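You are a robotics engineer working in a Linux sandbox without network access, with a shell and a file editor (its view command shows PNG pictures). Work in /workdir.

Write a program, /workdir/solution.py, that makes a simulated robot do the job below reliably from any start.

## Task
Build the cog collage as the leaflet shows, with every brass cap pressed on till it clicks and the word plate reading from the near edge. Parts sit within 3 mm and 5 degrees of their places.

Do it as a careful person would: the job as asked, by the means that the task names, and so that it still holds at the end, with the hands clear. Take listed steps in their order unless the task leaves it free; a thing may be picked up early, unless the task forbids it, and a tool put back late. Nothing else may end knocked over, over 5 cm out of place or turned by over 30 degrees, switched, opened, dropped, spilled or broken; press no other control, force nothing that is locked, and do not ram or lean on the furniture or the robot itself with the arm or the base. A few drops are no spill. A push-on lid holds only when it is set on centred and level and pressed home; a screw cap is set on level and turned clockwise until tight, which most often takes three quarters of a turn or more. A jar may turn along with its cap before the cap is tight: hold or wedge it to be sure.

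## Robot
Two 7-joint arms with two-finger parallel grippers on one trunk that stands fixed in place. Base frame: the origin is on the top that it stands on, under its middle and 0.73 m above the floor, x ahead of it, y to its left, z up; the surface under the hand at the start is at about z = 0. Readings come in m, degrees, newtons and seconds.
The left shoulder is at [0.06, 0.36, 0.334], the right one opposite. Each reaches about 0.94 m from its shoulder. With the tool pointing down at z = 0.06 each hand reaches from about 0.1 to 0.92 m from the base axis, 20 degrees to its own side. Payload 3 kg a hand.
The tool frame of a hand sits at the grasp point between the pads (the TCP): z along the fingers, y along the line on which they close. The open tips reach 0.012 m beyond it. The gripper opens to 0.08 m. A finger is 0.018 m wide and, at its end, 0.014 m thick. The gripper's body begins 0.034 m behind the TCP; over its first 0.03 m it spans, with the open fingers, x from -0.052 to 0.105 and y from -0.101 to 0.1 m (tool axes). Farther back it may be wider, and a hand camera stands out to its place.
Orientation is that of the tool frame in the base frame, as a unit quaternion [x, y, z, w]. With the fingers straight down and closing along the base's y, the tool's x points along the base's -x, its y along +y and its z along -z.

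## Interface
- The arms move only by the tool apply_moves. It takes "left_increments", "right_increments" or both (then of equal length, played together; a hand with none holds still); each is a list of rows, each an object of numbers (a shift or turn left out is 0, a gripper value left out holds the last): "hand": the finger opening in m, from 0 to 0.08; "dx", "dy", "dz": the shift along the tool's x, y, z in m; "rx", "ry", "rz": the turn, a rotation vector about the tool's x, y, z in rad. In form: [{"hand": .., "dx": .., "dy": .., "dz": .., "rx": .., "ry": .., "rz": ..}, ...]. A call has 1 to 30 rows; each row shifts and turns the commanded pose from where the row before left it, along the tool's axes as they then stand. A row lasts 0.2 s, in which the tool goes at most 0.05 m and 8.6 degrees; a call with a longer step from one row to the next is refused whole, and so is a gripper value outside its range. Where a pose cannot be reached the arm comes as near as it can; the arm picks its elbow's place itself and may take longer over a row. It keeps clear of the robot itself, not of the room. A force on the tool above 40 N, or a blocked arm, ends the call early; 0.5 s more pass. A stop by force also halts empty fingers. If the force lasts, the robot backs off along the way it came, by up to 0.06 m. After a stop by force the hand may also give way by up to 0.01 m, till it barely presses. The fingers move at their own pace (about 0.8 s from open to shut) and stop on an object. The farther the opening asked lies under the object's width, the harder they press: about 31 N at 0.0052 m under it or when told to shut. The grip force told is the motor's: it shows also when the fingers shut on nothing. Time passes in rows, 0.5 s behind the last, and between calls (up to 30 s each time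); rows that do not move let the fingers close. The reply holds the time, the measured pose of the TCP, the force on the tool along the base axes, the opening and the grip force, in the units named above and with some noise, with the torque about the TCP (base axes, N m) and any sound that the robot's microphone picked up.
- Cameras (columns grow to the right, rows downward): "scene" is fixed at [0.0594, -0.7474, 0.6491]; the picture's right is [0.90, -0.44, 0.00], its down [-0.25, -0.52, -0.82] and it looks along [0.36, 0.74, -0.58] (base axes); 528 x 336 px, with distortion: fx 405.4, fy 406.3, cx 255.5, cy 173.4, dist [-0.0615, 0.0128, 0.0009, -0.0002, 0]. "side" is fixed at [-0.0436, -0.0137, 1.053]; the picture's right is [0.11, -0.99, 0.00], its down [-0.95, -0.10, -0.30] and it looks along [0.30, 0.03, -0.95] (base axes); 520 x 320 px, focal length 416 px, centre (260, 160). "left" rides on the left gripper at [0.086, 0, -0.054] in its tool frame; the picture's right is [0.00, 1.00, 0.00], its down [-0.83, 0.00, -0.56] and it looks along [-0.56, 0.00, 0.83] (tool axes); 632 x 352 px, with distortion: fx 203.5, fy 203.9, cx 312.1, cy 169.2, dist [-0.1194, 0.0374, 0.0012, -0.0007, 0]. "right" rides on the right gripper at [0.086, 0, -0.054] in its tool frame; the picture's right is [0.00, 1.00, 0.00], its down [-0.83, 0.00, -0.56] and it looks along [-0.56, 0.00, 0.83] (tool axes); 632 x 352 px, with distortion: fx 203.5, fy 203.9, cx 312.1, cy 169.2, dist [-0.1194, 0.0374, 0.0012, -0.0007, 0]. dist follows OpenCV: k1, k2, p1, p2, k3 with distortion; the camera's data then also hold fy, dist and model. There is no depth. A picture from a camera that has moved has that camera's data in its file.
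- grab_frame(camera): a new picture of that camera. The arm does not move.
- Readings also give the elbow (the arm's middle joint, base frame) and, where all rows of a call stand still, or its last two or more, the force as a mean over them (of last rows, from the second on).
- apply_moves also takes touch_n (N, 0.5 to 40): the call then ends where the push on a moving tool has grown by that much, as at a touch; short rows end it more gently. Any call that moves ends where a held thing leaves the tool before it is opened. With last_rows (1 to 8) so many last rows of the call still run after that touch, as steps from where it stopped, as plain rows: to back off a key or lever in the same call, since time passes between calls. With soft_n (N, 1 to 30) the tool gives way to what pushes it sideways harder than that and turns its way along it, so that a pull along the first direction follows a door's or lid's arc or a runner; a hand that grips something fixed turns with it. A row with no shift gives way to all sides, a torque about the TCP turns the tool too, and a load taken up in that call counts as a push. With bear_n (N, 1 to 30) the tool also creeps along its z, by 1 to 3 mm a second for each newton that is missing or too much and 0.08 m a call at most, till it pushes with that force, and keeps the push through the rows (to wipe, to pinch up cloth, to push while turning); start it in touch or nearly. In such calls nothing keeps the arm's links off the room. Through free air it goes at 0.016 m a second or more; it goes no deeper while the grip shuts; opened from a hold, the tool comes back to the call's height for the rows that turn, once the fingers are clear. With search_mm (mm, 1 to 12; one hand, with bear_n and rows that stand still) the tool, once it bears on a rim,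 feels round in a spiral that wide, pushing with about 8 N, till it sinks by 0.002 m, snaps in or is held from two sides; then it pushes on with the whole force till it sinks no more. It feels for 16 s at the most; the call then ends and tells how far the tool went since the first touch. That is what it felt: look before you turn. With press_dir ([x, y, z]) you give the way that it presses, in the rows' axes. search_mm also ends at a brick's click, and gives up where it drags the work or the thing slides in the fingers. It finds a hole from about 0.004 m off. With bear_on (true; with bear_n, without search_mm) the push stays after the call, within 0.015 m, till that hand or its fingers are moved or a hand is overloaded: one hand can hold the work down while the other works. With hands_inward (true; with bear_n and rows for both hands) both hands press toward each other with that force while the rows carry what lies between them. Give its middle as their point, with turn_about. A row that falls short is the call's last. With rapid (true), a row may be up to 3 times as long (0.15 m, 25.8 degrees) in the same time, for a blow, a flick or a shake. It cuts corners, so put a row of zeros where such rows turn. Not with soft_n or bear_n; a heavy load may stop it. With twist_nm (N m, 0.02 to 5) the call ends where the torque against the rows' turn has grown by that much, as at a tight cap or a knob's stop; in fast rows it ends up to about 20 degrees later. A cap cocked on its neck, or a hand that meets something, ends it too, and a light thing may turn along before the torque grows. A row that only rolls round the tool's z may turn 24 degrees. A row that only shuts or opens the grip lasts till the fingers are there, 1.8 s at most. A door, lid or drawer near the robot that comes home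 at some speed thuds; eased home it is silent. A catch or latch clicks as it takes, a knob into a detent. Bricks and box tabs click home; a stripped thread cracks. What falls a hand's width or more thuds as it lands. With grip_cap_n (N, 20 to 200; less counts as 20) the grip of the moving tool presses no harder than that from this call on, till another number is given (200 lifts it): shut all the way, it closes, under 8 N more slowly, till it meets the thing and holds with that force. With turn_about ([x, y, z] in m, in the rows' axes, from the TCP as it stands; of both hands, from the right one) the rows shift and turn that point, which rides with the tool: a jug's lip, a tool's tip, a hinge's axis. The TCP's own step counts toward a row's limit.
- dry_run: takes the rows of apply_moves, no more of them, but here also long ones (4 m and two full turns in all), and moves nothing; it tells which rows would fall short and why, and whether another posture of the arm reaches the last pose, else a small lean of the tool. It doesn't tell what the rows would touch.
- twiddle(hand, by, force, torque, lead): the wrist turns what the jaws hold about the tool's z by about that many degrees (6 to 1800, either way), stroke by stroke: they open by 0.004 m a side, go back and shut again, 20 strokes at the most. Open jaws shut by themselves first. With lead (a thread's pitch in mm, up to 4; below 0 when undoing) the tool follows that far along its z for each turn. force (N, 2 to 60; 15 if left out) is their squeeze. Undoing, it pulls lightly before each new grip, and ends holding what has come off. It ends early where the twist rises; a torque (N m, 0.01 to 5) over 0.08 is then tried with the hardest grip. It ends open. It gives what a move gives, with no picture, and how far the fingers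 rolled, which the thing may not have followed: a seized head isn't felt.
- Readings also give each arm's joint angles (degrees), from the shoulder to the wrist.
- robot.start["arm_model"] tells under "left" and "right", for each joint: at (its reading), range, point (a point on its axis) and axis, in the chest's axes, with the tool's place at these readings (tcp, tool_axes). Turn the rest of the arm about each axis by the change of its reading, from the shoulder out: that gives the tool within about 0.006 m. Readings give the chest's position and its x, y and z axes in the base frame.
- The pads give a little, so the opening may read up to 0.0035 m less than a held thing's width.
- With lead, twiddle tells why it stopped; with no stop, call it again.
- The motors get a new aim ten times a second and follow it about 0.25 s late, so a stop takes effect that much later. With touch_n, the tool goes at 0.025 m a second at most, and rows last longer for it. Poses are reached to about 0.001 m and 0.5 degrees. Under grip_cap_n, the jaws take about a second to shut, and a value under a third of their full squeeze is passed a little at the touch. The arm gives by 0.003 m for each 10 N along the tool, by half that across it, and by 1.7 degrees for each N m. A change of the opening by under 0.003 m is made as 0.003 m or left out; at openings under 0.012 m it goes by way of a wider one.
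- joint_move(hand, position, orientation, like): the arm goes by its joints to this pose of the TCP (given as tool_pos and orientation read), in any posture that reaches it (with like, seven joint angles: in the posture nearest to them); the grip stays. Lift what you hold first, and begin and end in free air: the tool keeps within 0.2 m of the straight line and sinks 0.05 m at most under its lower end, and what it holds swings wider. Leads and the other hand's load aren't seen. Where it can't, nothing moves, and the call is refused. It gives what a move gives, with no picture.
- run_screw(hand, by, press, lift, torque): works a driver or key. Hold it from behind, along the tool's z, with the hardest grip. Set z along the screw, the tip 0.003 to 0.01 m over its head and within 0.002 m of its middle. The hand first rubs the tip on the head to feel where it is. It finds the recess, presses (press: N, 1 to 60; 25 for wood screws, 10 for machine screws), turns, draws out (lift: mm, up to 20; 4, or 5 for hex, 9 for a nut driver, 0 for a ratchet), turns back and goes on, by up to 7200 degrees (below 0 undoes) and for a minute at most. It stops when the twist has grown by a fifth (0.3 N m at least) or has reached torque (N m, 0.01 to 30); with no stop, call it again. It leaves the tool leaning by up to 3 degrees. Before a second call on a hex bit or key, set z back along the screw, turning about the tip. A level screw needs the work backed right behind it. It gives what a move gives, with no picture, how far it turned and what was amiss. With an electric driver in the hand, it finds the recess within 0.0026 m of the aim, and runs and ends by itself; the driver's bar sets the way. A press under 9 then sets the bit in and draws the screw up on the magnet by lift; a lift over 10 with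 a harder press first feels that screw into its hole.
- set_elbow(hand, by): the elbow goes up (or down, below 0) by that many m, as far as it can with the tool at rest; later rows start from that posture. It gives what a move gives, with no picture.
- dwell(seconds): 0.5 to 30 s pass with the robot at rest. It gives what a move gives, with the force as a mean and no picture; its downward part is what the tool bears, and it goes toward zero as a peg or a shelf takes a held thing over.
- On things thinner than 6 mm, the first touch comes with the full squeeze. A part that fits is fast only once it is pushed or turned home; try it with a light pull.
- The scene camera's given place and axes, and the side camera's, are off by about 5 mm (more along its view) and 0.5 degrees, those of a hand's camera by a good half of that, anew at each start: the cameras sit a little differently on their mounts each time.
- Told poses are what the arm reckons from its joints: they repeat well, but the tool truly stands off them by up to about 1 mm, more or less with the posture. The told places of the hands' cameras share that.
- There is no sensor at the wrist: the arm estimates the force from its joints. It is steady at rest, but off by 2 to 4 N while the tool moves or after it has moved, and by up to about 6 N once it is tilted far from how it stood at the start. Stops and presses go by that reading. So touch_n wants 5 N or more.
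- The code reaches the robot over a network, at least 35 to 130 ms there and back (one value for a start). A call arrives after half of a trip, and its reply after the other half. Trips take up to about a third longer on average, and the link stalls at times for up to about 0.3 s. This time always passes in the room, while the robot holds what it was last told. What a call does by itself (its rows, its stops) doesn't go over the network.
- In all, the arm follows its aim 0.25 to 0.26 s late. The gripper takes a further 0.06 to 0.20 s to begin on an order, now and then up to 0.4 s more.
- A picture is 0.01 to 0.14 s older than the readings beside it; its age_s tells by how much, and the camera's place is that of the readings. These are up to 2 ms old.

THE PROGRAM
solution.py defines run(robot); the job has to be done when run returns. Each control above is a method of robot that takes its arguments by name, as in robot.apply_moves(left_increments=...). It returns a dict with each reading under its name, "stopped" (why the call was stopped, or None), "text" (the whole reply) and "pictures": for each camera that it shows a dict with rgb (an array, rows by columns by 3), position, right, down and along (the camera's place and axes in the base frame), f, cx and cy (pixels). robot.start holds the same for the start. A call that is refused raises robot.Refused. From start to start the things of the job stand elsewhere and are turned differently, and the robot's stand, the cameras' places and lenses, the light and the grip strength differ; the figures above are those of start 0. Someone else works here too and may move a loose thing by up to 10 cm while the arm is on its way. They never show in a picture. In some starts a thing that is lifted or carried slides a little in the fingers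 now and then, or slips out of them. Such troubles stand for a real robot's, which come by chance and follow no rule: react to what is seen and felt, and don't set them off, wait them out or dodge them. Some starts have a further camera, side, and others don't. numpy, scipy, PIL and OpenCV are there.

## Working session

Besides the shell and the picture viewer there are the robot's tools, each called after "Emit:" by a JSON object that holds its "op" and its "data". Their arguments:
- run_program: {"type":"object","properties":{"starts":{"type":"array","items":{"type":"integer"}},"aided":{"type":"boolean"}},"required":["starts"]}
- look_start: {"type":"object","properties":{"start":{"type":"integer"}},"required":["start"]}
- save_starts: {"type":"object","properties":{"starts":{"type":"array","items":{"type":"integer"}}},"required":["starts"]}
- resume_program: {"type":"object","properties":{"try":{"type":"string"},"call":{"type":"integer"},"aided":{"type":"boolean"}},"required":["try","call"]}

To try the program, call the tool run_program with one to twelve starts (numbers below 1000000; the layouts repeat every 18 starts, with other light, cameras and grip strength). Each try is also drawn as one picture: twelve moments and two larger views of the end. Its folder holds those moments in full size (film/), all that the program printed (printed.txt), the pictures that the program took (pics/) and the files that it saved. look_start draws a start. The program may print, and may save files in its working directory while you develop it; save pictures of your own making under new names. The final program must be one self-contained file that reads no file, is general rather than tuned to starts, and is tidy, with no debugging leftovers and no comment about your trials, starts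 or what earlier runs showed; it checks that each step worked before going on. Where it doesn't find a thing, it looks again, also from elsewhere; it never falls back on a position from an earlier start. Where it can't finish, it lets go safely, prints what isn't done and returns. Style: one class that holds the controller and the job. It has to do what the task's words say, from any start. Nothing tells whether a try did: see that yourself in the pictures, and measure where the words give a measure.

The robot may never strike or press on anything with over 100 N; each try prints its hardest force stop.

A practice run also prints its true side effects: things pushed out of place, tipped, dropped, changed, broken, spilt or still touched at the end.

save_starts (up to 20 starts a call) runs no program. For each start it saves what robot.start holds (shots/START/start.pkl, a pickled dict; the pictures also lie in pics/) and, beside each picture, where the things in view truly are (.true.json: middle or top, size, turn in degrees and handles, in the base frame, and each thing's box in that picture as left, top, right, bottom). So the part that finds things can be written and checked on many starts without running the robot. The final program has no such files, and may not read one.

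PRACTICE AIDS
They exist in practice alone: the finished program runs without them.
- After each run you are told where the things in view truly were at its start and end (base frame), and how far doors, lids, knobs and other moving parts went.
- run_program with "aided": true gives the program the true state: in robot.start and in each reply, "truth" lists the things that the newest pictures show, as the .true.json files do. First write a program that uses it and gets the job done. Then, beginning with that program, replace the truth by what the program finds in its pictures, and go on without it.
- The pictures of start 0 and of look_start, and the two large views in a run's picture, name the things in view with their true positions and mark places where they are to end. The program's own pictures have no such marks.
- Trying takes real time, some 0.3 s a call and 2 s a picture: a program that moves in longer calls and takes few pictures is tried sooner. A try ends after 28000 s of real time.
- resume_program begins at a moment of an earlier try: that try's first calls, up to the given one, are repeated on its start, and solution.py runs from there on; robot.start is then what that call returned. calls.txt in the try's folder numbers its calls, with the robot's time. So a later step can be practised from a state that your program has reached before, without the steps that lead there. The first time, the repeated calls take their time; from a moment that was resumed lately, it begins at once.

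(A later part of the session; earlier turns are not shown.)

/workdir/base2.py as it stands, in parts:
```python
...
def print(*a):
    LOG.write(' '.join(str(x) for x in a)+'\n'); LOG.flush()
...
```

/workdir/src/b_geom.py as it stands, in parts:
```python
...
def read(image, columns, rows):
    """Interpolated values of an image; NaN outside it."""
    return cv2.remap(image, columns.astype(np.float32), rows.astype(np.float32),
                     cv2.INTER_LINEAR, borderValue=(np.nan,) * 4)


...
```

```bash
cd /workdir && cat > t37.py <<'E'
import re,glob,collections
D=collections.defaultdict(list)
for f in sorted(glob.glob('runs/0[12]*/log.txt')):
    L=open(f).read().split('\n'); goal=None
    for i,l in enumerate(L):
        m=re.search(r'> (take|put_down) .*T\((\S+) (\S+) (\S+)\|(\S+) (\S+) (\S+)\)',l)
        if m: goal=m; continue
        m=re.search(r"#\d+ ([lr]) \d+ \{'touch_n': 6\} T\((\S+) (\S+) (\S+)\|(\S+) (\S+) (\S+)\) o(\S+).*",l)
        if m and goal and abs(float(m[6])-float(goal[6]))<1.5 and (float(m[6])>=44 or float(m[6])<-24):
            D[int(float(goal[6])),goal[1]].append('%s:%s %.1f/%.1f%s'%(f[5:8],f[14:-8],float(m[4]),float(goal[4]),'*' if ' touch ' in l[-40:] else '')); goal=None
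for k in sorted(D): print(k,' | '.join(D[k][-24:]))
E
python t37.py | cut -c1-900
```

```text
(-32, 'put_down') 017:13 27.9/28.8 | 018:33 30.1/30.2 | 018:34 27.4/27.8 | 019:44 27.0/26.6* | 019:46 32.5/33.3* | 020:49 27.0/27.7 | 021:42 31.1/30.3* | 024:62 26.3/25.9* | 024:63 28.6/27.0*
(-32, 'take') 017:13 28.1/28.4 | 017:13 27.5/27.5 | 017:13 28.3/27.5 | 017:5 16.7/16.9 | 019:44 18.4/17.9 | 019:44 28.3/28.5 | 019:46 32.8/32.8 | 020:41 16.6/16.9 | 020:49 28.2/28.1 | 024:62 18.0/17.5 | 024:62 28.2/28.1
(-29, 'put_down') 018:27 26.1/25.6* | 019:43 26.3/26.0 | 021:38 28.3/27.6* | 022:57 28.6/27.5*
(-29, 'take') 019:40 20.9/16.9 | 019:43 28.6/29.0 | 022:40 21.4/16.9
(-25, 'put_down') 013:13 29.7/29.3* | 013:13 28.3/28.7* | 013:13 32.3/27.4* | 013:5 27.8/25.9*
(-25, 'take') 012:23 16.2/16.7 | 013:13 31.1/31.4 | 013:5 16.0/16.7 | 013:5 31.6/31.5 | 013:5 32.0/31.7 | 013:5 28.7/28.7 | 013:5 27.3/27.4 | 017:5 42.5/43.1 | 018:34 17.4/17.8 | 021:38 28.0/28.4 | 022:57 28.7/28.2
(45, 'put_down') 020:47 28.0/28.8 | 020:49 33.1/33.5 | 020:50 32.6/32.6* | 020:50 28.4/27.6* | 020:50 29.9/27.6* | 020:53 28.6/28.6* | 021:38 33.2/33.5 | 021:38 29.4/30.0* | 021:42 28.8/28.5* | 021:47 28.6/28.1* | 022:47 27.7/28.6 | 022:56 32.3/33.1 | 022:56 28.1/28.1 | 022:56 29.4/29.6 | 022:57 33.3/33.3* | 022:57 28.1/28.3 | 024:55 28.5/28.3* | 024:56 33.7/33.8 | 024:56 32.2/30.3* | 024:62 30.7/28.9* | 024:62 29.6/29.2* | 024:63 29.4/29.6 | 024:68 32.1/32.5 | 024:68 27.1/27.5
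(45, 'take') 020:50 28.0/27.5 | 020:50 17.8/17.2* | 020:53 28.6/28.5 | 021:38 33.5/33.0 | 021:38 18.6/18.7 | 021:42 29.7/29.5 | 021:42 28.3/28.4 | 021:47 17.1/17.2 | 022:47 17.2/17.2 | 022:56 32.3/32.6 | 022:56 17.4/17.2 | 022:56 18.4/18.7 | 022:57 33.6/32.8 | 022:57 28.3/28.2 | 024:55 17.8/17.2 | 024:56 33.8/33.3 | 024:56 21.2/20.5 | 024:62 17.4/16.8 | 024:62 18.8/18.7 | 024:63 18.4/18.7 | 024:63 17.8/17.5 | 024:63 18.3/17.7 | 024:68 31.3/32.0* | 024:68 27.3/27.4
(46, 'take') 011:7 29.2/29.2 | 012:32 30.4/25.8* | 012:32 26.7/25.9
(47, 'take') 024:68 28.3/28.0
(48, 'take') 020:50 27.0/27.1
(49, 'put_down') 017:13 30.0/25.7* | 017:5 25.7/26.8 | 018:34 28.0/28.4* | 019:42 27.8/28.2 | 019:44 25.8/26.1 | 020:48 27.5/28.0* | 022:57 33.3/33.1* | 024:62 26.0/25.7*
(49, 'take') 018:34 28.1/28.3 | 019:42 17.1/17.1 | 020:48 16.8/17.1 | 022:57 22.5/22.1
(52, 'put_down') 013:5 26.0/26.9 | 013:5 25.5/26.8 | 013:5 25.4/26.9 | 013:5 29.0/28.2* | 013:5 25.8/27.3 | 017:13 26.8/25.7* | 017:13 25.3/25.5 | 018:33 25.7/26.3* | 018:34 26.8/27.1 | 019:40 25.9/26.5* | 019:40 27.3/28.2 | 019:43 27.0/27.5 | 019:43 25.7/26.1* | 019:43 26.0/25.6* | 019:44 33.0/33.0 | 019:44 26.2/26.9 | 019:44 27.8/28.0* | 020:49 25.6/26.2 | 020:50 32.5/32.2* | 022:40 28.3/28.4 | 022:55 30.8/30.6 | 024:62 31.9/32.4 | 024:62 25.6/26.2* | 024:68 32.2/32.2*
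(52, 'take') 011:7 28.0/28.1 | 012:26 31.3/31.7 | 012:32 18.1/18.4 | 019:40 27.6/28.1 | 019:43 27.3/27.4 | 019:44 32.0/32.5 | 019:44 28.2/27.9 | 022:40 28.1/28.3 | 022:55 19.9/20.1 | 024:62 32.0/31.9 | 024:62 29.5/29.4
(55, 'put_down') 017:13 28.0/28.2 | 017:13 28.1/28.3 | 017:5 28.1/27.8* | 017:5 29.1/28.5 | 018:27 27.6/27.4* | 019:44 29.1/29.2 | 020:41 27.3/28.0* | 020:41 29.0/28.7 | 020:48 28.2/28.1* | 021:38 28.9/29.4 | 021:42 29.6/29.4* | 022:40 26.1/26.8* | 024:56 29.1/29.7 | 024:62 28.6/28.6* | 024:63 28.3/28.6 | 024:68 34.2/30.2*
(55, 'take') 017:13 17.6/17.8 | 017:5 18.5/18.2 | 019:44 28.7/29.1 | 020:41 18.0/18.2 | 020:49 19.8/19.5 | 021:38 17.8/18.2 | 021:42 18.5/18.2 | 024:56 18.2/18.2 | 024:62 28.4/28.5 | 024:63 28.2/28.5 | 024:68 24.0/19.9* | 024:68 22.4/19.9* | 024:68 23.5/19.9* | 024:68 22.3/19.9*
```

Emit:
{"op": "run_program", "data": {"starts": [82,83,84,85,86,87,88,89,90,91,92,98]}}

```text
start 82: the program ran to its end; ended at 1104 s after 753 calls; force stops 0; side effects: none; picture: runs/026_start82/film.png
truly, at the start (base frame, m): brown cog middle [0.41, -0.225, 0.018], turned -90.0 degrees; black cog middle [0.202, 0.21, 0.018], turned -161.0 degrees; blue cog middle [0.395, 0.29, 0.018], turned -56.0 degrees; teal cog middle [0.302, -0.206, 0.018], turned 134.0 degrees; short cog spacer middle [0.455, 0.217, 0.016], turned 172.0 degrees; gold cog middle [0.399, 0.174, 0.018], turned -47.0 degrees; short cog spacer middle [0.475, -0.089, 0.016], turned 66.0 degrees; red cog middle [0.35, -0.35, 0.018], turned 98.0 degrees; tall cog spacer middle [0.31, -0.29, 0.021], turned -38.0 degrees; black word plate middle [0.471, 0.12, 0.016], turned -69.0 degrees; brass post cap middle [0.227, 0.316, 0.018], turned 0.0 degrees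; brass post cap middle [0.292, 0.301, 0.018], turned 99.0 degrees; brass post cap middle [0.338, 0.357, 0.018], turned -111.0 degrees; brass post cap middle [0.423, -0.302, 0.018], turned -133.0 degrees; brass post cap middle [0.402, -0.405, 0.018], turned -97.0 degrees; brass post cap middle [0.504, -0.325, 0.018], turned -154.0 degrees
truly, at the end (base frame, m): brown cog middle [0.332, 0.062, 0.03], turned -30.0 degrees; black cog middle [0.341, -0.048, 0.03], turned -161.0 degrees; blue cog middle [0.294, -0.095, 0.03], turned -90.0 degrees; teal cog middle [0.354, 0.004, 0.04], turned -180.0 degrees; short cog spacer middle [0.354, 0.003, 0.028], turned 159.0 degrees; gold cog middle [0.359, -0.094, 0.04], turned -64.0 degrees; short cog spacer middle [0.359, -0.094, 0.028], turned 156.0 degrees; red cog middle [0.308, 0.007, 0.05], turned 90.0 degrees; tall cog spacer middle [0.308, 0.007, 0.033], turned 8.0 degrees; black word plate middle [0.252, 0.012, 0.028], turned -90.0 degrees; brass post cap middle [0.332, 0.062, 0.045], turned -23.0 degrees; brass post cap middle [0.354, 0.004, 0.055], turned 69.0 degrees; brass post cap middle [0.308, 0.008, 0.065], turned -172.0 degrees; brass post cap middle [0.294, -0.094, 0.045], turned -87.0 degrees; brass post cap middle [0.358, -0.094, 0.055], turned -84.0 degrees; brass post cap middle [0.34, -0.048, 0.045], turned -109.0 degrees

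start 83: the program ran to its end; ended at 1097 s after 717 calls; force stops 0; side effects: none; picture: runs/026_start83/film.png
truly, at the start (base frame, m): brown cog middle [0.41, -0.325, 0.018], turned -90.0 degrees; black cog middle [0.206, 0.117, 0.018], turned -116.0 degrees; blue cog middle [0.348, 0.183, 0.018], turned 36.0 degrees; teal cog middle [0.248, -0.292, 0.018], turned -66.0 degrees; short cog spacer middle [0.442, -0.134, 0.016], turned -35.0 degrees; gold cog middle [0.37, 0.066, 0.018], turned -10.0 degrees; short cog spacer middle [0.434, 0.113, 0.016], turned 4.0 degrees; red cog middle [0.32, -0.415, 0.018], turned -5.0 degrees; tall cog spacer middle [0.337, -0.278, 0.021], turned -86.0 degrees; black word plate middle [0.472, -0.059, 0.016], turned -83.0 degrees; brass post cap middle [0.259, 0.343, 0.007], turned -45.0 degrees; brass post cap middle [0.161, 0.209, 0.007], turned 105.0 degrees; brass post cap middle [0.305, 0.25, 0.018], turned -90.0 degrees; brass post cap middle [0.391, -0.436, 0.018], turned -54.0 degrees; brass post cap middle [0.36, -0.469, 0.018], turned -165.0 degrees; brass post cap middle [0.496, -0.476, 0.018], turned 142.0 degrees
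truly, at the end (base frame, m): brown cog middle [0.333, -0.038, 0.03], turned -30.0 degrees; black cog middle [0.341, -0.148, 0.03], turned -89.0 degrees; blue cog middle [0.294, -0.193, 0.03], turned 0.0 degrees; teal cog middle [0.354, -0.096, 0.04], turned -91.0 degrees; short cog spacer middle [0.359, -0.194, 0.028], turned -35.0 degrees; gold cog middle [0.359, -0.194, 0.04], turned -39.0 degrees; short cog spacer middle [0.355, -0.096, 0.028], turned 18.0 degrees; red cog middle [0.308, -0.092, 0.05], turned 90.0 degrees; tall cog spacer middle [0.309, -0.092, 0.033], turned -39.0 degrees; black word plate middle [0.253, -0.089, 0.028], turned -90.0 degrees; brass post cap middle [0.332, -0.038, 0.045], turned -128.0 degrees; brass post cap middle [0.354, -0.096, 0.055], turned 119.0 degrees; brass post cap middle [0.308, -0.092, 0.065], turned -120.0 degrees; brass post cap middle [0.34, -0.148, 0.045], turned -9.0 degrees; brass post cap middle [0.295, -0.194, 0.045], turned -89.0 degrees; brass post cap middle [0.359, -0.194, 0.055], turned -173.0 degrees

start 84: the program ran to its end; ended at 1090 s after 733 calls; force stops 0; side effects: none; picture: runs/026_start84/film.png
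truly, at the start (base frame, m): brown cog middle [0.41, -0.225, 0.018], turned -90.0 degrees; black cog middle [0.254, 0.202, 0.018], turned 61.0 degrees; blue cog middle [0.395, 0.29, 0.018], turned -56.0 degrees; teal cog middle [0.221, -0.207, 0.018], turned 96.0 degrees; short cog spacer middle [0.418, -0.103, 0.016], turned -109.0 degrees; gold cog middle [0.4, 0.195, 0.018], turned -22.0 degrees; short cog spacer middle [0.44, 0.009, 0.016], turned -2.0 degrees; red cog middle [0.296, -0.353, 0.018], turned 33.0 degrees; tall cog spacer middle [0.447, -0.302, 0.021], turned 116.0 degrees; black word plate middle [0.445, 0.104, 0.016], turned -50.0 degrees; brass post cap middle [0.194, 0.425, 0.007], turned 138.0 degrees; brass post cap middle [0.278, 0.287, 0.018], turned -163.0 degrees; brass post cap middle [0.358, 0.369, 0.018], turned 121.0 degrees; brass post cap middle [0.364, -0.355, 0.018], turned 131.0 degrees; brass post cap middle [0.393, -0.449, 0.007], turned -145.0 degrees; brass post cap middle [0.493, -0.349, 0.018], turned -23.0 degrees
truly, at the end (base frame, m): brown cog middle [0.332, 0.062, 0.03], turned -30.0 degrees; black cog middle [0.34, -0.048, 0.03], turned 54.0 degrees; blue cog middle [0.294, -0.094, 0.03], turned -90.0 degrees; teal cog middle [0.353, 0.004, 0.04], turned 90.0 degrees; short cog spacer middle [0.358, -0.094, 0.028], turned -108.0 degrees; gold cog middle [0.358, -0.094, 0.04], turned -64.0 degrees; short cog spacer middle [0.354, 0.004, 0.028], turned -60.0 degrees; red cog middle [0.307, 0.008, 0.05], turned 92.0 degrees; tall cog spacer middle [0.308, 0.008, 0.033], turned 161.0 degrees; black word plate middle [0.251, 0.011, 0.028], turned -90.0 degrees; brass post cap middle [0.332, 0.062, 0.045], turned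 102.0 degrees; brass post cap middle [0.308, 0.008, 0.065], turned 145.0 degrees; brass post cap middle [0.354, 0.004, 0.055], turned 76.0 degrees; brass post cap middle [0.34, -0.048, 0.045], turned 176.0 degrees; brass post cap middle [0.294, -0.094, 0.045], turned -125.0 degrees; brass post cap middle [0.358, -0.094, 0.055], turned 21.0 degrees

start 85: the program ran to its end; ended at 1111 s after 736 calls; force stops 0; side effects: none; picture: runs/026_start85/film.png
truly, at the start (base frame, m): brown cog middle [0.41, -0.225, 0.018], turned -90.0 degrees; black cog middle [0.28, 0.195, 0.018], turned -73.0 degrees; blue cog middle [0.367, 0.273, 0.018], turned -6.0 degrees; teal cog middle [0.204, -0.245, 0.018], turned 175.0 degrees; short cog spacer middle [0.493, -0.142, 0.016], turned 103.0 degrees; gold cog middle [0.4, 0.195, 0.018], turned -22.0 degrees; short cog spacer middle [0.419, -0.092, 0.016], turned -180.0 degrees; red cog middle [0.32, -0.315, 0.018], turned -5.0 degrees; tall cog spacer middle [0.455, -0.155, 0.021], turned -90.0 degrees; black word plate middle [0.43, 0.029, 0.016], turned -91.0 degrees; brass post cap middle [0.217, 0.217, 0.018], turned -89.0 degrees; brass post cap middle [0.321, 0.306, 0.018], turned 48.0 degrees; brass post cap middle [0.381, -0.313, 0.018], turned -142.0 degrees; brass post cap middle [0.378, -0.371, 0.018], turned -65.0 degrees; brass post cap middle [0.472, -0.317, 0.018], turned 128.0 degrees; collage leaflet middle [0.613, -0.01, 0.133], turned -90.0 degrees
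truly, at the end (base frame, m): brown cog middle [0.333, 0.062, 0.03], turned -30.0 degrees; black cog middle [0.341, -0.047, 0.03], turned -90.0 degrees; blue cog middle [0.295, -0.093, 0.03], turned -31.0 degrees; teal cog middle [0.354, 0.005, 0.04], turned 180.0 degrees; gold cog middle [0.358, -0.093, 0.04], turned -65.0 degrees; red cog middle [0.309, 0.008, 0.05], turned 90.0 degrees; tall cog spacer middle [0.309, 0.008, 0.033], turned -165.0 degrees; black word plate middle [0.253, 0.013, 0.028], turned -90.0 degrees; brass post cap middle [0.355, 0.004, 0.055], turned 0.0 degrees; brass post cap middle [0.333, 0.062, 0.045], turned -97.0 degrees; brass post cap middle [0.309, 0.008, 0.065], turned 4.0 degrees; brass post cap middle [0.358, -0.094, 0.055], turned -111.0 degrees; brass post cap middle [0.34, -0.048, 0.045], turned -20.0 degrees; brass post cap middle [0.294, -0.094, 0.045], turned 172.0 degrees; teal t-shirt middle [0.157, -0.688, 0.022], its own corners (two of the hem, then the upper outer ends) [[0.106, -0.695, 0.005], [0.125, -0.686, 0.002], [0.195, -0.745, 0.001], [0.073, -0.61, 0.001]], the middle of its top edge [0.205, -0.644, 0.002], 23% lying open

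start 86: the program ran to its end; ended at 1177 s after 791 calls; force stops 0; side effects: none; picture: runs/026_start86/film.png
truly, at the start (base frame, m): brown cog middle [0.362, -0.208, 0.018], turned -11.0 degrees; black cog middle [0.151, 0.209, 0.018], turned 15.0 degrees; blue cog middle [0.316, 0.241, 0.018], turned -53.0 degrees; teal cog middle [0.129, -0.212, 0.014], turned 82.0 degrees; short cog spacer middle [0.444, -0.057, 0.016], turned 8.0 degrees; gold cog middle [0.346, 0.172, 0.018], turned -2.0 degrees; short cog spacer middle [0.401, -0.071, 0.016], turned 39.0 degrees; red cog middle [0.299, -0.353, 0.018], turned 150.0 degrees; tall cog spacer middle [0.437, -0.307, 0.021], turned 0.0 degrees; black word plate middle [0.403, 0.045, 0.016], turned -98.0 degrees; brass post cap middle [0.186, 0.404, 0.007], turned 130.0 degrees; brass post cap middle [0.216, 0.254, 0.018], turned -141.0 degrees; brass post cap middle [0.271, 0.355, 0.018], turned 24.0 degrees; brass post cap middle [0.326, -0.293, 0.018], turned -115.0 degrees; brass post cap middle [0.36, -0.37, 0.018], turned -90.0 degrees; brass post cap middle [0.394, -0.324, 0.018], turned -141.0 degrees
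truly, at the end (base frame, m): brown cog middle [0.281, 0.062, 0.03], turned 30.0 degrees; black cog middle [0.29, -0.048, 0.03], turned 53.0 degrees; blue cog middle [0.244, -0.095, 0.03], turned -90.0 degrees; teal cog middle [0.304, 0.003, 0.04], turned 87.0 degrees; gold cog middle [0.307, -0.094, 0.04], turned -39.0 degrees; red cog middle [0.258, 0.008, 0.05], turned -90.0 degrees; tall cog spacer middle [0.258, 0.008, 0.033], turned 44.0 degrees; black word plate middle [0.202, 0.012, 0.028], turned -90.0 degrees; brass post cap middle [0.282, 0.062, 0.045], turned 78.0 degrees; brass post cap middle [0.258, 0.008, 0.065], turned 167.0 degrees; brass post cap middle [0.304, 0.003, 0.055], turned -45.0 degrees; brass post cap middle [0.308, -0.095, 0.055], turned -85.0 degrees; brass post cap middle [0.244, -0.094, 0.045], turned -30.0 degrees; brass post cap middle [0.29, -0.048, 0.045], turned -97.0 degrees; teal t-shirt middle [0.107, -0.688, 0.022], its own corners (two of the hem, then the upper outer ends) [[0.056, -0.695, 0.005], [0.075, -0.686, 0.002], [0.145, -0.745, 0.001], [0.023, -0.61, 0.001]], the middle of its top edge [0.155, -0.644, 0.002], 23% lying open

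start 87: the program ran to its end; ended at 1246 s after 800 calls; force stops 0; side effects: none; picture: runs/026_start87/film.png
truly, at the start (base frame, m): brown cog middle [0.403, -0.205, 0.018], turned -38.0 degrees; black cog middle [0.216, 0.177, 0.018], turned 34.0 degrees; blue cog middle [0.395, 0.29, 0.018], turned -56.0 degrees; teal cog middle [0.235, -0.263, 0.018], turned -61.0 degrees; short cog spacer middle [0.424, -0.104, 0.016], turned 167.0 degrees; gold cog middle [0.407, 0.16, 0.018], turned -126.0 degrees; short cog spacer middle [0.492, -0.017, 0.016], turned -131.0 degrees; red cog middle [0.343, -0.351, 0.018], turned 57.0 degrees; tall cog spacer middle [0.526, -0.279, 0.008], turned -102.0 degrees; black word plate middle [0.455, 0.06, 0.016], turned -86.0 degrees; brass post cap middle [0.233, 0.348, 0.018], turned -99.0 degrees; brass post cap middle [0.173, 0.29, 0.007], turned -43.0 degrees; brass post cap middle [0.353, 0.344, 0.018], turned -16.0 degrees; brass post cap middle [0.44, -0.335, 0.018], turned 95.0 degrees; brass post cap middle [0.41, -0.37, 0.018], turned -90.0 degrees; brass post cap middle [0.465, -0.403, 0.018], turned -15.0 degrees
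truly, at the end (base frame, m): brown cog middle [0.332, 0.062, 0.03], turned -29.0 degrees; black cog middle [0.341, -0.048, 0.03], turned 54.0 degrees; blue cog middle [0.295, -0.094, 0.03], turned -120.0 degrees; teal cog middle [0.355, 0.004, 0.04], turned 0.0 degrees; short cog spacer middle [0.358, -0.094, 0.028], turned 108.0 degrees; gold cog middle [0.359, -0.094, 0.04], turned -142.0 degrees; short cog spacer middle [0.355, 0.004, 0.028], turned -55.0 degrees; red cog middle [0.309, 0.008, 0.05], turned 90.0 degrees; tall cog spacer middle [0.308, 0.008, 0.033], turned -67.0 degrees; black word plate middle [0.253, 0.012, 0.028], turned -90.0 degrees; brass post cap middle [0.309, 0.008, 0.065], turned -144.0 degrees; brass post cap middle [0.333, 0.062, 0.045], turned -65.0 degrees; brass post cap middle [0.355, 0.004, 0.055], turned -60.0 degrees; brass post cap middle [0.295, -0.094, 0.045], turned 140.0 degrees; brass post cap middle [0.359, -0.094, 0.055], turned -45.0 degrees; brass post cap middle [0.341, -0.048, 0.045], turned 59.0 degrees

start 88: the program ran to its end; ended at 1142 s after 748 calls; force stops 0; side effects: none; picture: runs/026_start88/film.png
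truly, at the start (base frame, m): brown cog middle [0.41, -0.225, 0.018], turned -90.0 degrees; black cog middle [0.28, 0.231, 0.018], turned 134.0 degrees; blue cog middle [0.422, 0.265, 0.018], turned 105.0 degrees; teal cog middle [0.298, -0.186, 0.018], turned 86.0 degrees; short cog spacer middle [0.492, 0.228, 0.016], turned 156.0 degrees; gold cog middle [0.4, 0.195, 0.018], turned -22.0 degrees; short cog spacer middle [0.436, -0.086, 0.016], turned -67.0 degrees; red cog middle [0.32, -0.315, 0.018], turned -5.0 degrees; tall cog spacer middle [0.433, -0.405, 0.021], turned -85.0 degrees; black word plate middle [0.455, 0.06, 0.016], turned -86.0 degrees; brass post cap middle [0.239, 0.437, 0.007], turned 94.0 degrees; brass post cap middle [0.201, 0.304, 0.018], turned 167.0 degrees; brass post cap middle [0.37, 0.376, 0.018], turned -52.0 degrees; brass post cap middle [0.386, -0.302, 0.018], turned 54.0 degrees; brass post cap middle [0.346, -0.405, 0.018], turned 143.0 degrees; brass post cap middle [0.49, -0.435, 0.007], turned -148.0 degrees
truly, at the end (base frame, m): brown cog middle [0.332, 0.062, 0.03], turned -30.0 degrees; black cog middle [0.341, -0.048, 0.03], turned 126.0 degrees; blue cog middle [0.295, -0.094, 0.03], turned 60.0 degrees; teal cog middle [0.354, 0.004, 0.04], turned 90.0 degrees; short cog spacer middle [0.354, 0.004, 0.028], turned 147.0 degrees; gold cog middle [0.359, -0.095, 0.04], turned -65.0 degrees; short cog spacer middle [0.358, -0.094, 0.028], turned -62.0 degrees; red cog middle [0.308, 0.008, 0.05], turned 90.0 degrees; tall cog spacer middle [0.308, 0.008, 0.033], turned -70.0 degrees; black word plate middle [0.252, 0.011, 0.028], turned -90.0 degrees; brass post cap middle [0.354, 0.004, 0.055], turned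 28.0 degrees; brass post cap middle [0.308, 0.008, 0.065], turned 130.0 degrees; brass post cap middle [0.332, 0.062, 0.045], turned -68.0 degrees; brass post cap middle [0.358, -0.094, 0.055], turned 85.0 degrees; brass post cap middle [0.34, -0.048, 0.045], turned -156.0 degrees; brass post cap middle [0.294, -0.094, 0.045], turned 0.0 degrees

start 89: the program ran to its end; ended at 1175 s after 749 calls; force stops 0; side effects: none; picture: runs/026_start89/film.png
truly, at the start (base frame, m): brown cog middle [0.41, -0.225, 0.018], turned -90.0 degrees; black cog middle [0.2, 0.216, 0.018], turned -45.0 degrees; blue cog middle [0.451, 0.248, 0.018], turned -54.0 degrees; teal cog middle [0.246, -0.19, 0.018], turned 131.0 degrees; short cog spacer middle [0.473, 0.001, 0.016], turned -96.0 degrees; gold cog middle [0.345, 0.211, 0.018], turned 51.0 degrees; short cog spacer middle [0.466, 0.188, 0.016], turned -87.0 degrees; red cog middle [0.32, -0.315, 0.018], turned -5.0 degrees; tall cog spacer middle [0.48, -0.346, 0.021], turned -114.0 degrees; black word plate middle [0.481, 0.09, 0.016], turned -100.0 degrees; brass post cap middle [0.276, 0.386, 0.018], turned -4.0 degrees; brass post cap middle [0.243, 0.322, 0.018], turned -2.0 degrees; brass post cap middle [0.311, 0.373, 0.018], turned -111.0 degrees; brass post cap middle [0.373, -0.353, 0.018], turned 5.0 degrees; brass post cap middle [0.435, -0.377, 0.018], turned 163.0 degrees; brass post cap middle [0.456, -0.3, 0.018], turned 3.0 degrees
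truly, at the end (base frame, m): brown cog middle [0.332, 0.062, 0.03], turned -30.0 degrees; black cog middle [0.339, -0.048, 0.03], turned -18.0 degrees; blue cog middle [0.294, -0.094, 0.03], turned -91.0 degrees; teal cog middle [0.354, 0.004, 0.04], turned -180.0 degrees; short cog spacer middle [0.353, 0.004, 0.028], turned -168.0 degrees; gold cog middle [0.357, -0.094, 0.04], turned 13.0 degrees; red cog middle [0.308, 0.008, 0.05], turned 90.0 degrees; tall cog spacer middle [0.308, 0.008, 0.033], turned -55.0 degrees; black word plate middle [0.252, 0.011, 0.028], turned -90.0 degrees; brass post cap middle [0.354, 0.004, 0.055], turned -56.0 degrees; brass post cap middle [0.332, 0.062, 0.045], turned -17.0 degrees; brass post cap middle [0.308, 0.008, 0.065], turned -170.0 degrees; brass post cap middle [0.34, -0.048, 0.045], turned 37.0 degrees; brass post cap middle [0.294, -0.094, 0.045], turned -152.0 degrees; brass post cap middle [0.358, -0.094, 0.055], turned 33.0 degrees; teal t-shirt middle [0.158, -0.688, 0.022], its own corners (two of the hem, then the upper outer ends) [[0.106, -0.695, 0.005], [0.125, -0.686, 0.002], [0.195, -0.745, 0.001], [0.073, -0.61, 0.001]], the middle of its top edge [0.206, -0.643, 0.002], 23% lying open

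start 90: the program ran to its end; ended at 1051 s after 695 calls; force stops 0; side effects: none; picture: runs/026_start90/film.png
truly, at the start (base frame, m): brown cog middle [0.41, -0.225, 0.018], turned -90.0 degrees; black cog middle [0.215, 0.237, 0.018], turned 89.0 degrees; blue cog middle [0.395, 0.29, 0.018], turned -56.0 degrees; teal cog middle [0.233, -0.208, 0.018], turned 140.0 degrees; short cog spacer middle [0.423, -0.014, 0.016], turned 143.0 degrees; gold cog middle [0.437, 0.199, 0.018], turned -115.0 degrees; short cog spacer middle [0.465, -0.068, 0.016], turned 51.0 degrees; red cog middle [0.334, -0.323, 0.018], turned -62.0 degrees; tall cog spacer middle [0.306, -0.169, 0.021], turned 144.0 degrees; black word plate middle [0.456, 0.082, 0.016], turned 56.0 degrees; brass post cap middle [0.254, 0.433, 0.007], turned -105.0 degrees; brass post cap middle [0.286, 0.28, 0.018], turned -172.0 degrees; brass post cap middle [0.338, 0.337, 0.018], turned -58.0 degrees; brass post cap middle [0.392, -0.331, 0.018], turned -88.0 degrees; brass post cap middle [0.434, -0.387, 0.018], turned -73.0 degrees; brass post cap middle [0.501, -0.322, 0.018], turned -147.0 degrees
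truly, at the end (base frame, m): brown cog middle [0.332, 0.062, 0.03], turned -30.0 degrees; black cog middle [0.34, -0.048, 0.03], turned 55.0 degrees; blue cog middle [0.294, -0.094, 0.03], turned -90.0 degrees; teal cog middle [0.354, 0.004, 0.04], turned 180.0 degrees; short cog spacer middle [0.353, 0.004, 0.028], turned 68.0 degrees; gold cog middle [0.358, -0.094, 0.04], turned -142.0 degrees; short cog spacer middle [0.358, -0.094, 0.028], turned 51.0 degrees; red cog middle [0.308, 0.008, 0.05], turned -90.0 degrees; tall cog spacer middle [0.308, 0.008, 0.033], turned 159.0 degrees; black word plate middle [0.251, 0.012, 0.028], turned -90.0 degrees; brass post cap middle [0.332, 0.062, 0.045], turned -158.0 degrees; brass post cap middle [0.354, 0.004, 0.055], turned 158.0 degrees; brass post cap middle [0.308, 0.008, 0.065], turned -104.0 degrees; brass post cap middle [0.358, -0.094, 0.055], turned -58.0 degrees; brass post cap middle [0.294, -0.094, 0.045], turned -12.0 degrees; brass post cap middle [0.34, -0.048, 0.045], turned -102.0 degrees

start 91: the program ran to its end; ended at 1201 s after 748 calls; force stops 0; side effects: none; picture: runs/026_start91/film.png
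truly, at the start (base frame, m): brown cog middle [0.41, -0.125, 0.018], turned -90.0 degrees; black cog middle [0.255, 0.347, 0.018], turned 15.0 degrees; blue cog middle [0.347, 0.379, 0.018], turned 121.0 degrees; teal cog middle [0.223, -0.112, 0.018], turned -58.0 degrees; short cog spacer middle [0.492, 0.059, 0.016], turned -78.0 degrees; gold cog middle [0.436, 0.307, 0.018], turned -137.0 degrees; short cog spacer middle [0.436, -0.005, 0.016], turned 18.0 degrees; red cog middle [0.362, -0.246, 0.018], turned 180.0 degrees; tall cog spacer middle [0.477, -0.152, 0.021], turned 160.0 degrees; black word plate middle [0.477, 0.187, 0.016], turned 105.0 degrees; brass post cap middle [0.171, 0.456, 0.007], turned -17.0 degrees; brass post cap middle [0.251, 0.422, 0.018], turned 22.0 degrees; brass post cap middle [0.311, 0.486, 0.018], turned 3.0 degrees; brass post cap middle [0.384, -0.19, 0.018], turned 5.0 degrees; brass post cap middle [0.423, -0.297, 0.018], turned 25.0 degrees; brass post cap middle [0.455, -0.29, 0.018], turned 92.0 degrees
truly, at the end (base frame, m): brown cog middle [0.331, 0.162, 0.03], turned -90.0 degrees; black cog middle [0.34, 0.052, 0.03], turned -18.0 degrees; blue cog middle [0.294, 0.005, 0.03], turned 59.0 degrees; teal cog middle [0.353, 0.103, 0.04], turned -90.0 degrees; short cog spacer middle [0.353, 0.104, 0.028], turned -4.0 degrees; gold cog middle [0.358, 0.006, 0.04], turned -167.0 degrees; short cog spacer middle [0.357, 0.006, 0.028], turned 32.0 degrees; red cog middle [0.308, 0.107, 0.05], turned -90.0 degrees; tall cog spacer middle [0.307, 0.108, 0.033], turned 176.0 degrees; black word plate middle [0.252, 0.112, 0.028], turned -90.0 degrees; brass post cap middle [0.332, 0.162, 0.045], turned -77.0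 degrees; brass post cap middle [0.308, 0.108, 0.065], turned -53.0 degrees; brass post cap middle [0.354, 0.104, 0.055], turned -57.0 degrees; brass post cap middle [0.34, 0.052, 0.045], turned 35.0 degrees; brass post cap middle [0.294, 0.006, 0.045], turned 70.0 degrees; brass post cap middle [0.358, 0.006, 0.055], turned 138.0 degrees

start 92: the program ran to its end; ended at 1075 s after 731 calls; force stops 0; side effects: none; picture: runs/026_start92/film.png
truly, at the start (base frame, m): brown cog middle [0.407, -0.296, 0.018], turned 170.0 degrees; black cog middle [0.166, 0.105, 0.013], turned 27.0 degrees; blue cog middle [0.33, 0.172, 0.018], turned 164.0 degrees; teal cog middle [0.242, -0.339, 0.018], turned -72.0 degrees; short cog spacer middle [0.494, 0.03, 0.016], turned 172.0 degrees; gold cog middle [0.375, 0.069, 0.018], turned -54.0 degrees; short cog spacer middle [0.418, -0.221, 0.016], turned -173.0 degrees; red cog middle [0.309, -0.445, 0.018], turned 114.0 degrees; tall cog spacer middle [0.48, -0.382, 0.021], turned -92.0 degrees; black word plate middle [0.455, -0.04, 0.016], turned -86.0 degrees; brass post cap middle [0.156, 0.279, 0.007], turned -37.0 degrees; brass post cap middle [0.176, 0.196, 0.007], turned 150.0 degrees; brass post cap middle [0.305, 0.25, 0.018], turned -90.0 degrees; brass post cap middle [0.44, -0.402, 0.018], turned 34.0 degrees; brass post cap middle [0.43, -0.494, 0.018], turned 88.0 degrees; brass post cap middle [0.485, -0.454, 0.018], turned 151.0 degrees
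truly, at the end (base frame, m): brown cog middle [0.332, -0.038, 0.03], turned -148.0 degrees; black cog middle [0.341, -0.148, 0.03], turned 54.0 degrees; blue cog middle [0.295, -0.194, 0.03], turned 119.0 degrees; teal cog middle [0.355, -0.096, 0.04], turned 0.0 degrees; short cog spacer middle [0.355, -0.096, 0.028], turned 97.0 degrees; gold cog middle [0.358, -0.194, 0.04], turned -64.0 degrees; short cog spacer middle [0.359, -0.194, 0.028], turned 123.0 degrees; red cog middle [0.309, -0.092, 0.05], turned -90.0 degrees; tall cog spacer middle [0.309, -0.093, 0.033], turned -93.0 degrees; black word plate middle [0.253, -0.088, 0.028], turned -90.0 degrees; brass post cap middle [0.332, -0.038, 0.045], turned -34.0 degrees; brass post cap middle [0.308, -0.092, 0.065], turned 133.0 degrees; brass post cap middle [0.354, -0.096, 0.055], turned -120.0 degrees; brass post cap middle [0.358, -0.194, 0.055], turned 64.0 degrees; brass post cap middle [0.34, -0.148, 0.045], turned 149.0 degrees; brass post cap middle [0.294, -0.194, 0.045], turned 151.0 degrees

start 98: the program ran to its end; ended at 1370 s after 835 calls; force stops 0; side effects: none; picture: runs/026_start98/film.png
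truly, at the start (base frame, m): brown cog middle [0.39, -0.228, 0.018], turned 161.0 degrees; black cog middle [0.15, 0.235, 0.018], turned -5.0 degrees; blue cog middle [0.345, 0.34, 0.018], turned -56.0 degrees; teal cog middle [0.16, -0.136, 0.018], turned -160.0 degrees; short cog spacer middle [0.48, 0.286, 0.005], turned 92.0 degrees; gold cog middle [0.375, 0.248, 0.018], turned 96.0 degrees; short cog spacer middle [0.404, -0.071, 0.016], turned -52.0 degrees; red cog middle [0.253, -0.295, 0.018], turned -154.0 degrees; tall cog spacer middle [0.256, -0.214, 0.021], turned 93.0 degrees; black word plate middle [0.411, 0.079, 0.016], turned -50.0 degrees; brass post cap middle [0.191, 0.381, 0.018], turned -57.0 degrees; brass post cap middle [0.202, 0.306, 0.018], turned 82.0 degrees; brass post cap middle [0.294, 0.449, 0.007], turned -120.0 degrees; brass post cap middle [0.315, -0.25, 0.018], turned 35.0 degrees; brass post cap middle [0.354, -0.396, 0.007], turned -6.0 degrees; brass post cap middle [0.415, -0.377, 0.007], turned 78.0 degrees
truly, at the end (base frame, m): brown cog middle [0.281, 0.113, 0.03], turned -150.0 degrees; black cog middle [0.29, 0.002, 0.03], turned -18.0 degrees; blue cog middle [0.244, -0.044, 0.03], turned -120.0 degrees; teal cog middle [0.303, 0.054, 0.04], turned -180.0 degrees; short cog spacer middle [0.303, 0.054, 0.028], turned 32.0 degrees; gold cog middle [0.308, -0.043, 0.04], turned 64.0 degrees; short cog spacer middle [0.308, -0.044, 0.028], turned -35.0 degrees; red cog middle [0.258, 0.058, 0.05], turned -90.0 degrees; tall cog spacer middle [0.258, 0.058, 0.033], turned 122.0 degrees; black word plate middle [0.202, 0.061, 0.028], turned -90.0 degrees; brass post cap middle [0.258, 0.058, 0.065], turned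 -12.0 degrees; brass post cap middle [0.282, 0.112, 0.045], turned 158.0 degrees; brass post cap middle [0.304, 0.054, 0.055], turned 31.0 degrees; brass post cap middle [0.244, -0.044, 0.045], turned 66.0 degrees; brass post cap middle [0.308, -0.044, 0.055], turned -34.0 degrees; brass post cap middle [0.29, 0.002, 0.045], turned -22.0 degrees
```

```bash
cd /workdir && pkill -f mem.sh; awk '{m=0; for(i=7;i<=NF;i++) if($i>m) m=$i; if(m>M)M=m; if(A==""||$5<A)A=$5} END{print "max rss",M,"min avail",A, $2,$3}' /tmp/mem.txt; awk 'NR%25==0' /tmp/mem.txt; wc -c runs/026_start*/printed.txt | tail -13; md5sum solution.py runs/026_start82/solution.py; python - <<'E'
import cv2,numpy as np,glob
ims=[]
for s in (82,83,84,85,86,87,88,89,90,91,92,98):
    f=sorted(glob.glob(f'/workdir/runs/026_start{s}/pics/*.png'),key=lambda p:int(p.split('/')[-1].split('_')[0]))[-2]
    im=cv2.imread(f)[0:300,120:510]; im=cv2.rotate(im,cv2.ROTATE_180) if 0 else im
    im=im.copy(); cv2.putText(im,str(s),(5,22),0,0.8,(0,255,255),2); ims.append(im)
cv2.imwrite('/workdir/v/a.png',np.vstack([np.hstack(ims[i:i+4]) for i in (0,4,8)]))
E
```

```text
0 runs/026_start82/printed.txt
0 runs/026_start83/printed.txt
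0 runs/026_start84/printed.txt
0 runs/026_start85/printed.txt
0 runs/026_start86/printed.txt
0 runs/026_start87/printed.txt
0 runs/026_start88/printed.txt
0 runs/026_start89/printed.txt
0 runs/026_start90/printed.txt
0 runs/026_start91/printed.txt
0 runs/026_start92/printed.txt
0 runs/026_start98/printed.txt
0 total
46e4f79c44208de4a94e00e1a547db0a  solution.py
46e4f79c44208de4a94e00e1a547db0a  runs/026_start82/solution.pyawk: fatal: cannot open file `/tmp/mem.txt' for reading: No such file or directory
awk: fatal: cannot open file `/tmp/mem.txt' for reading: No such file or directory
```

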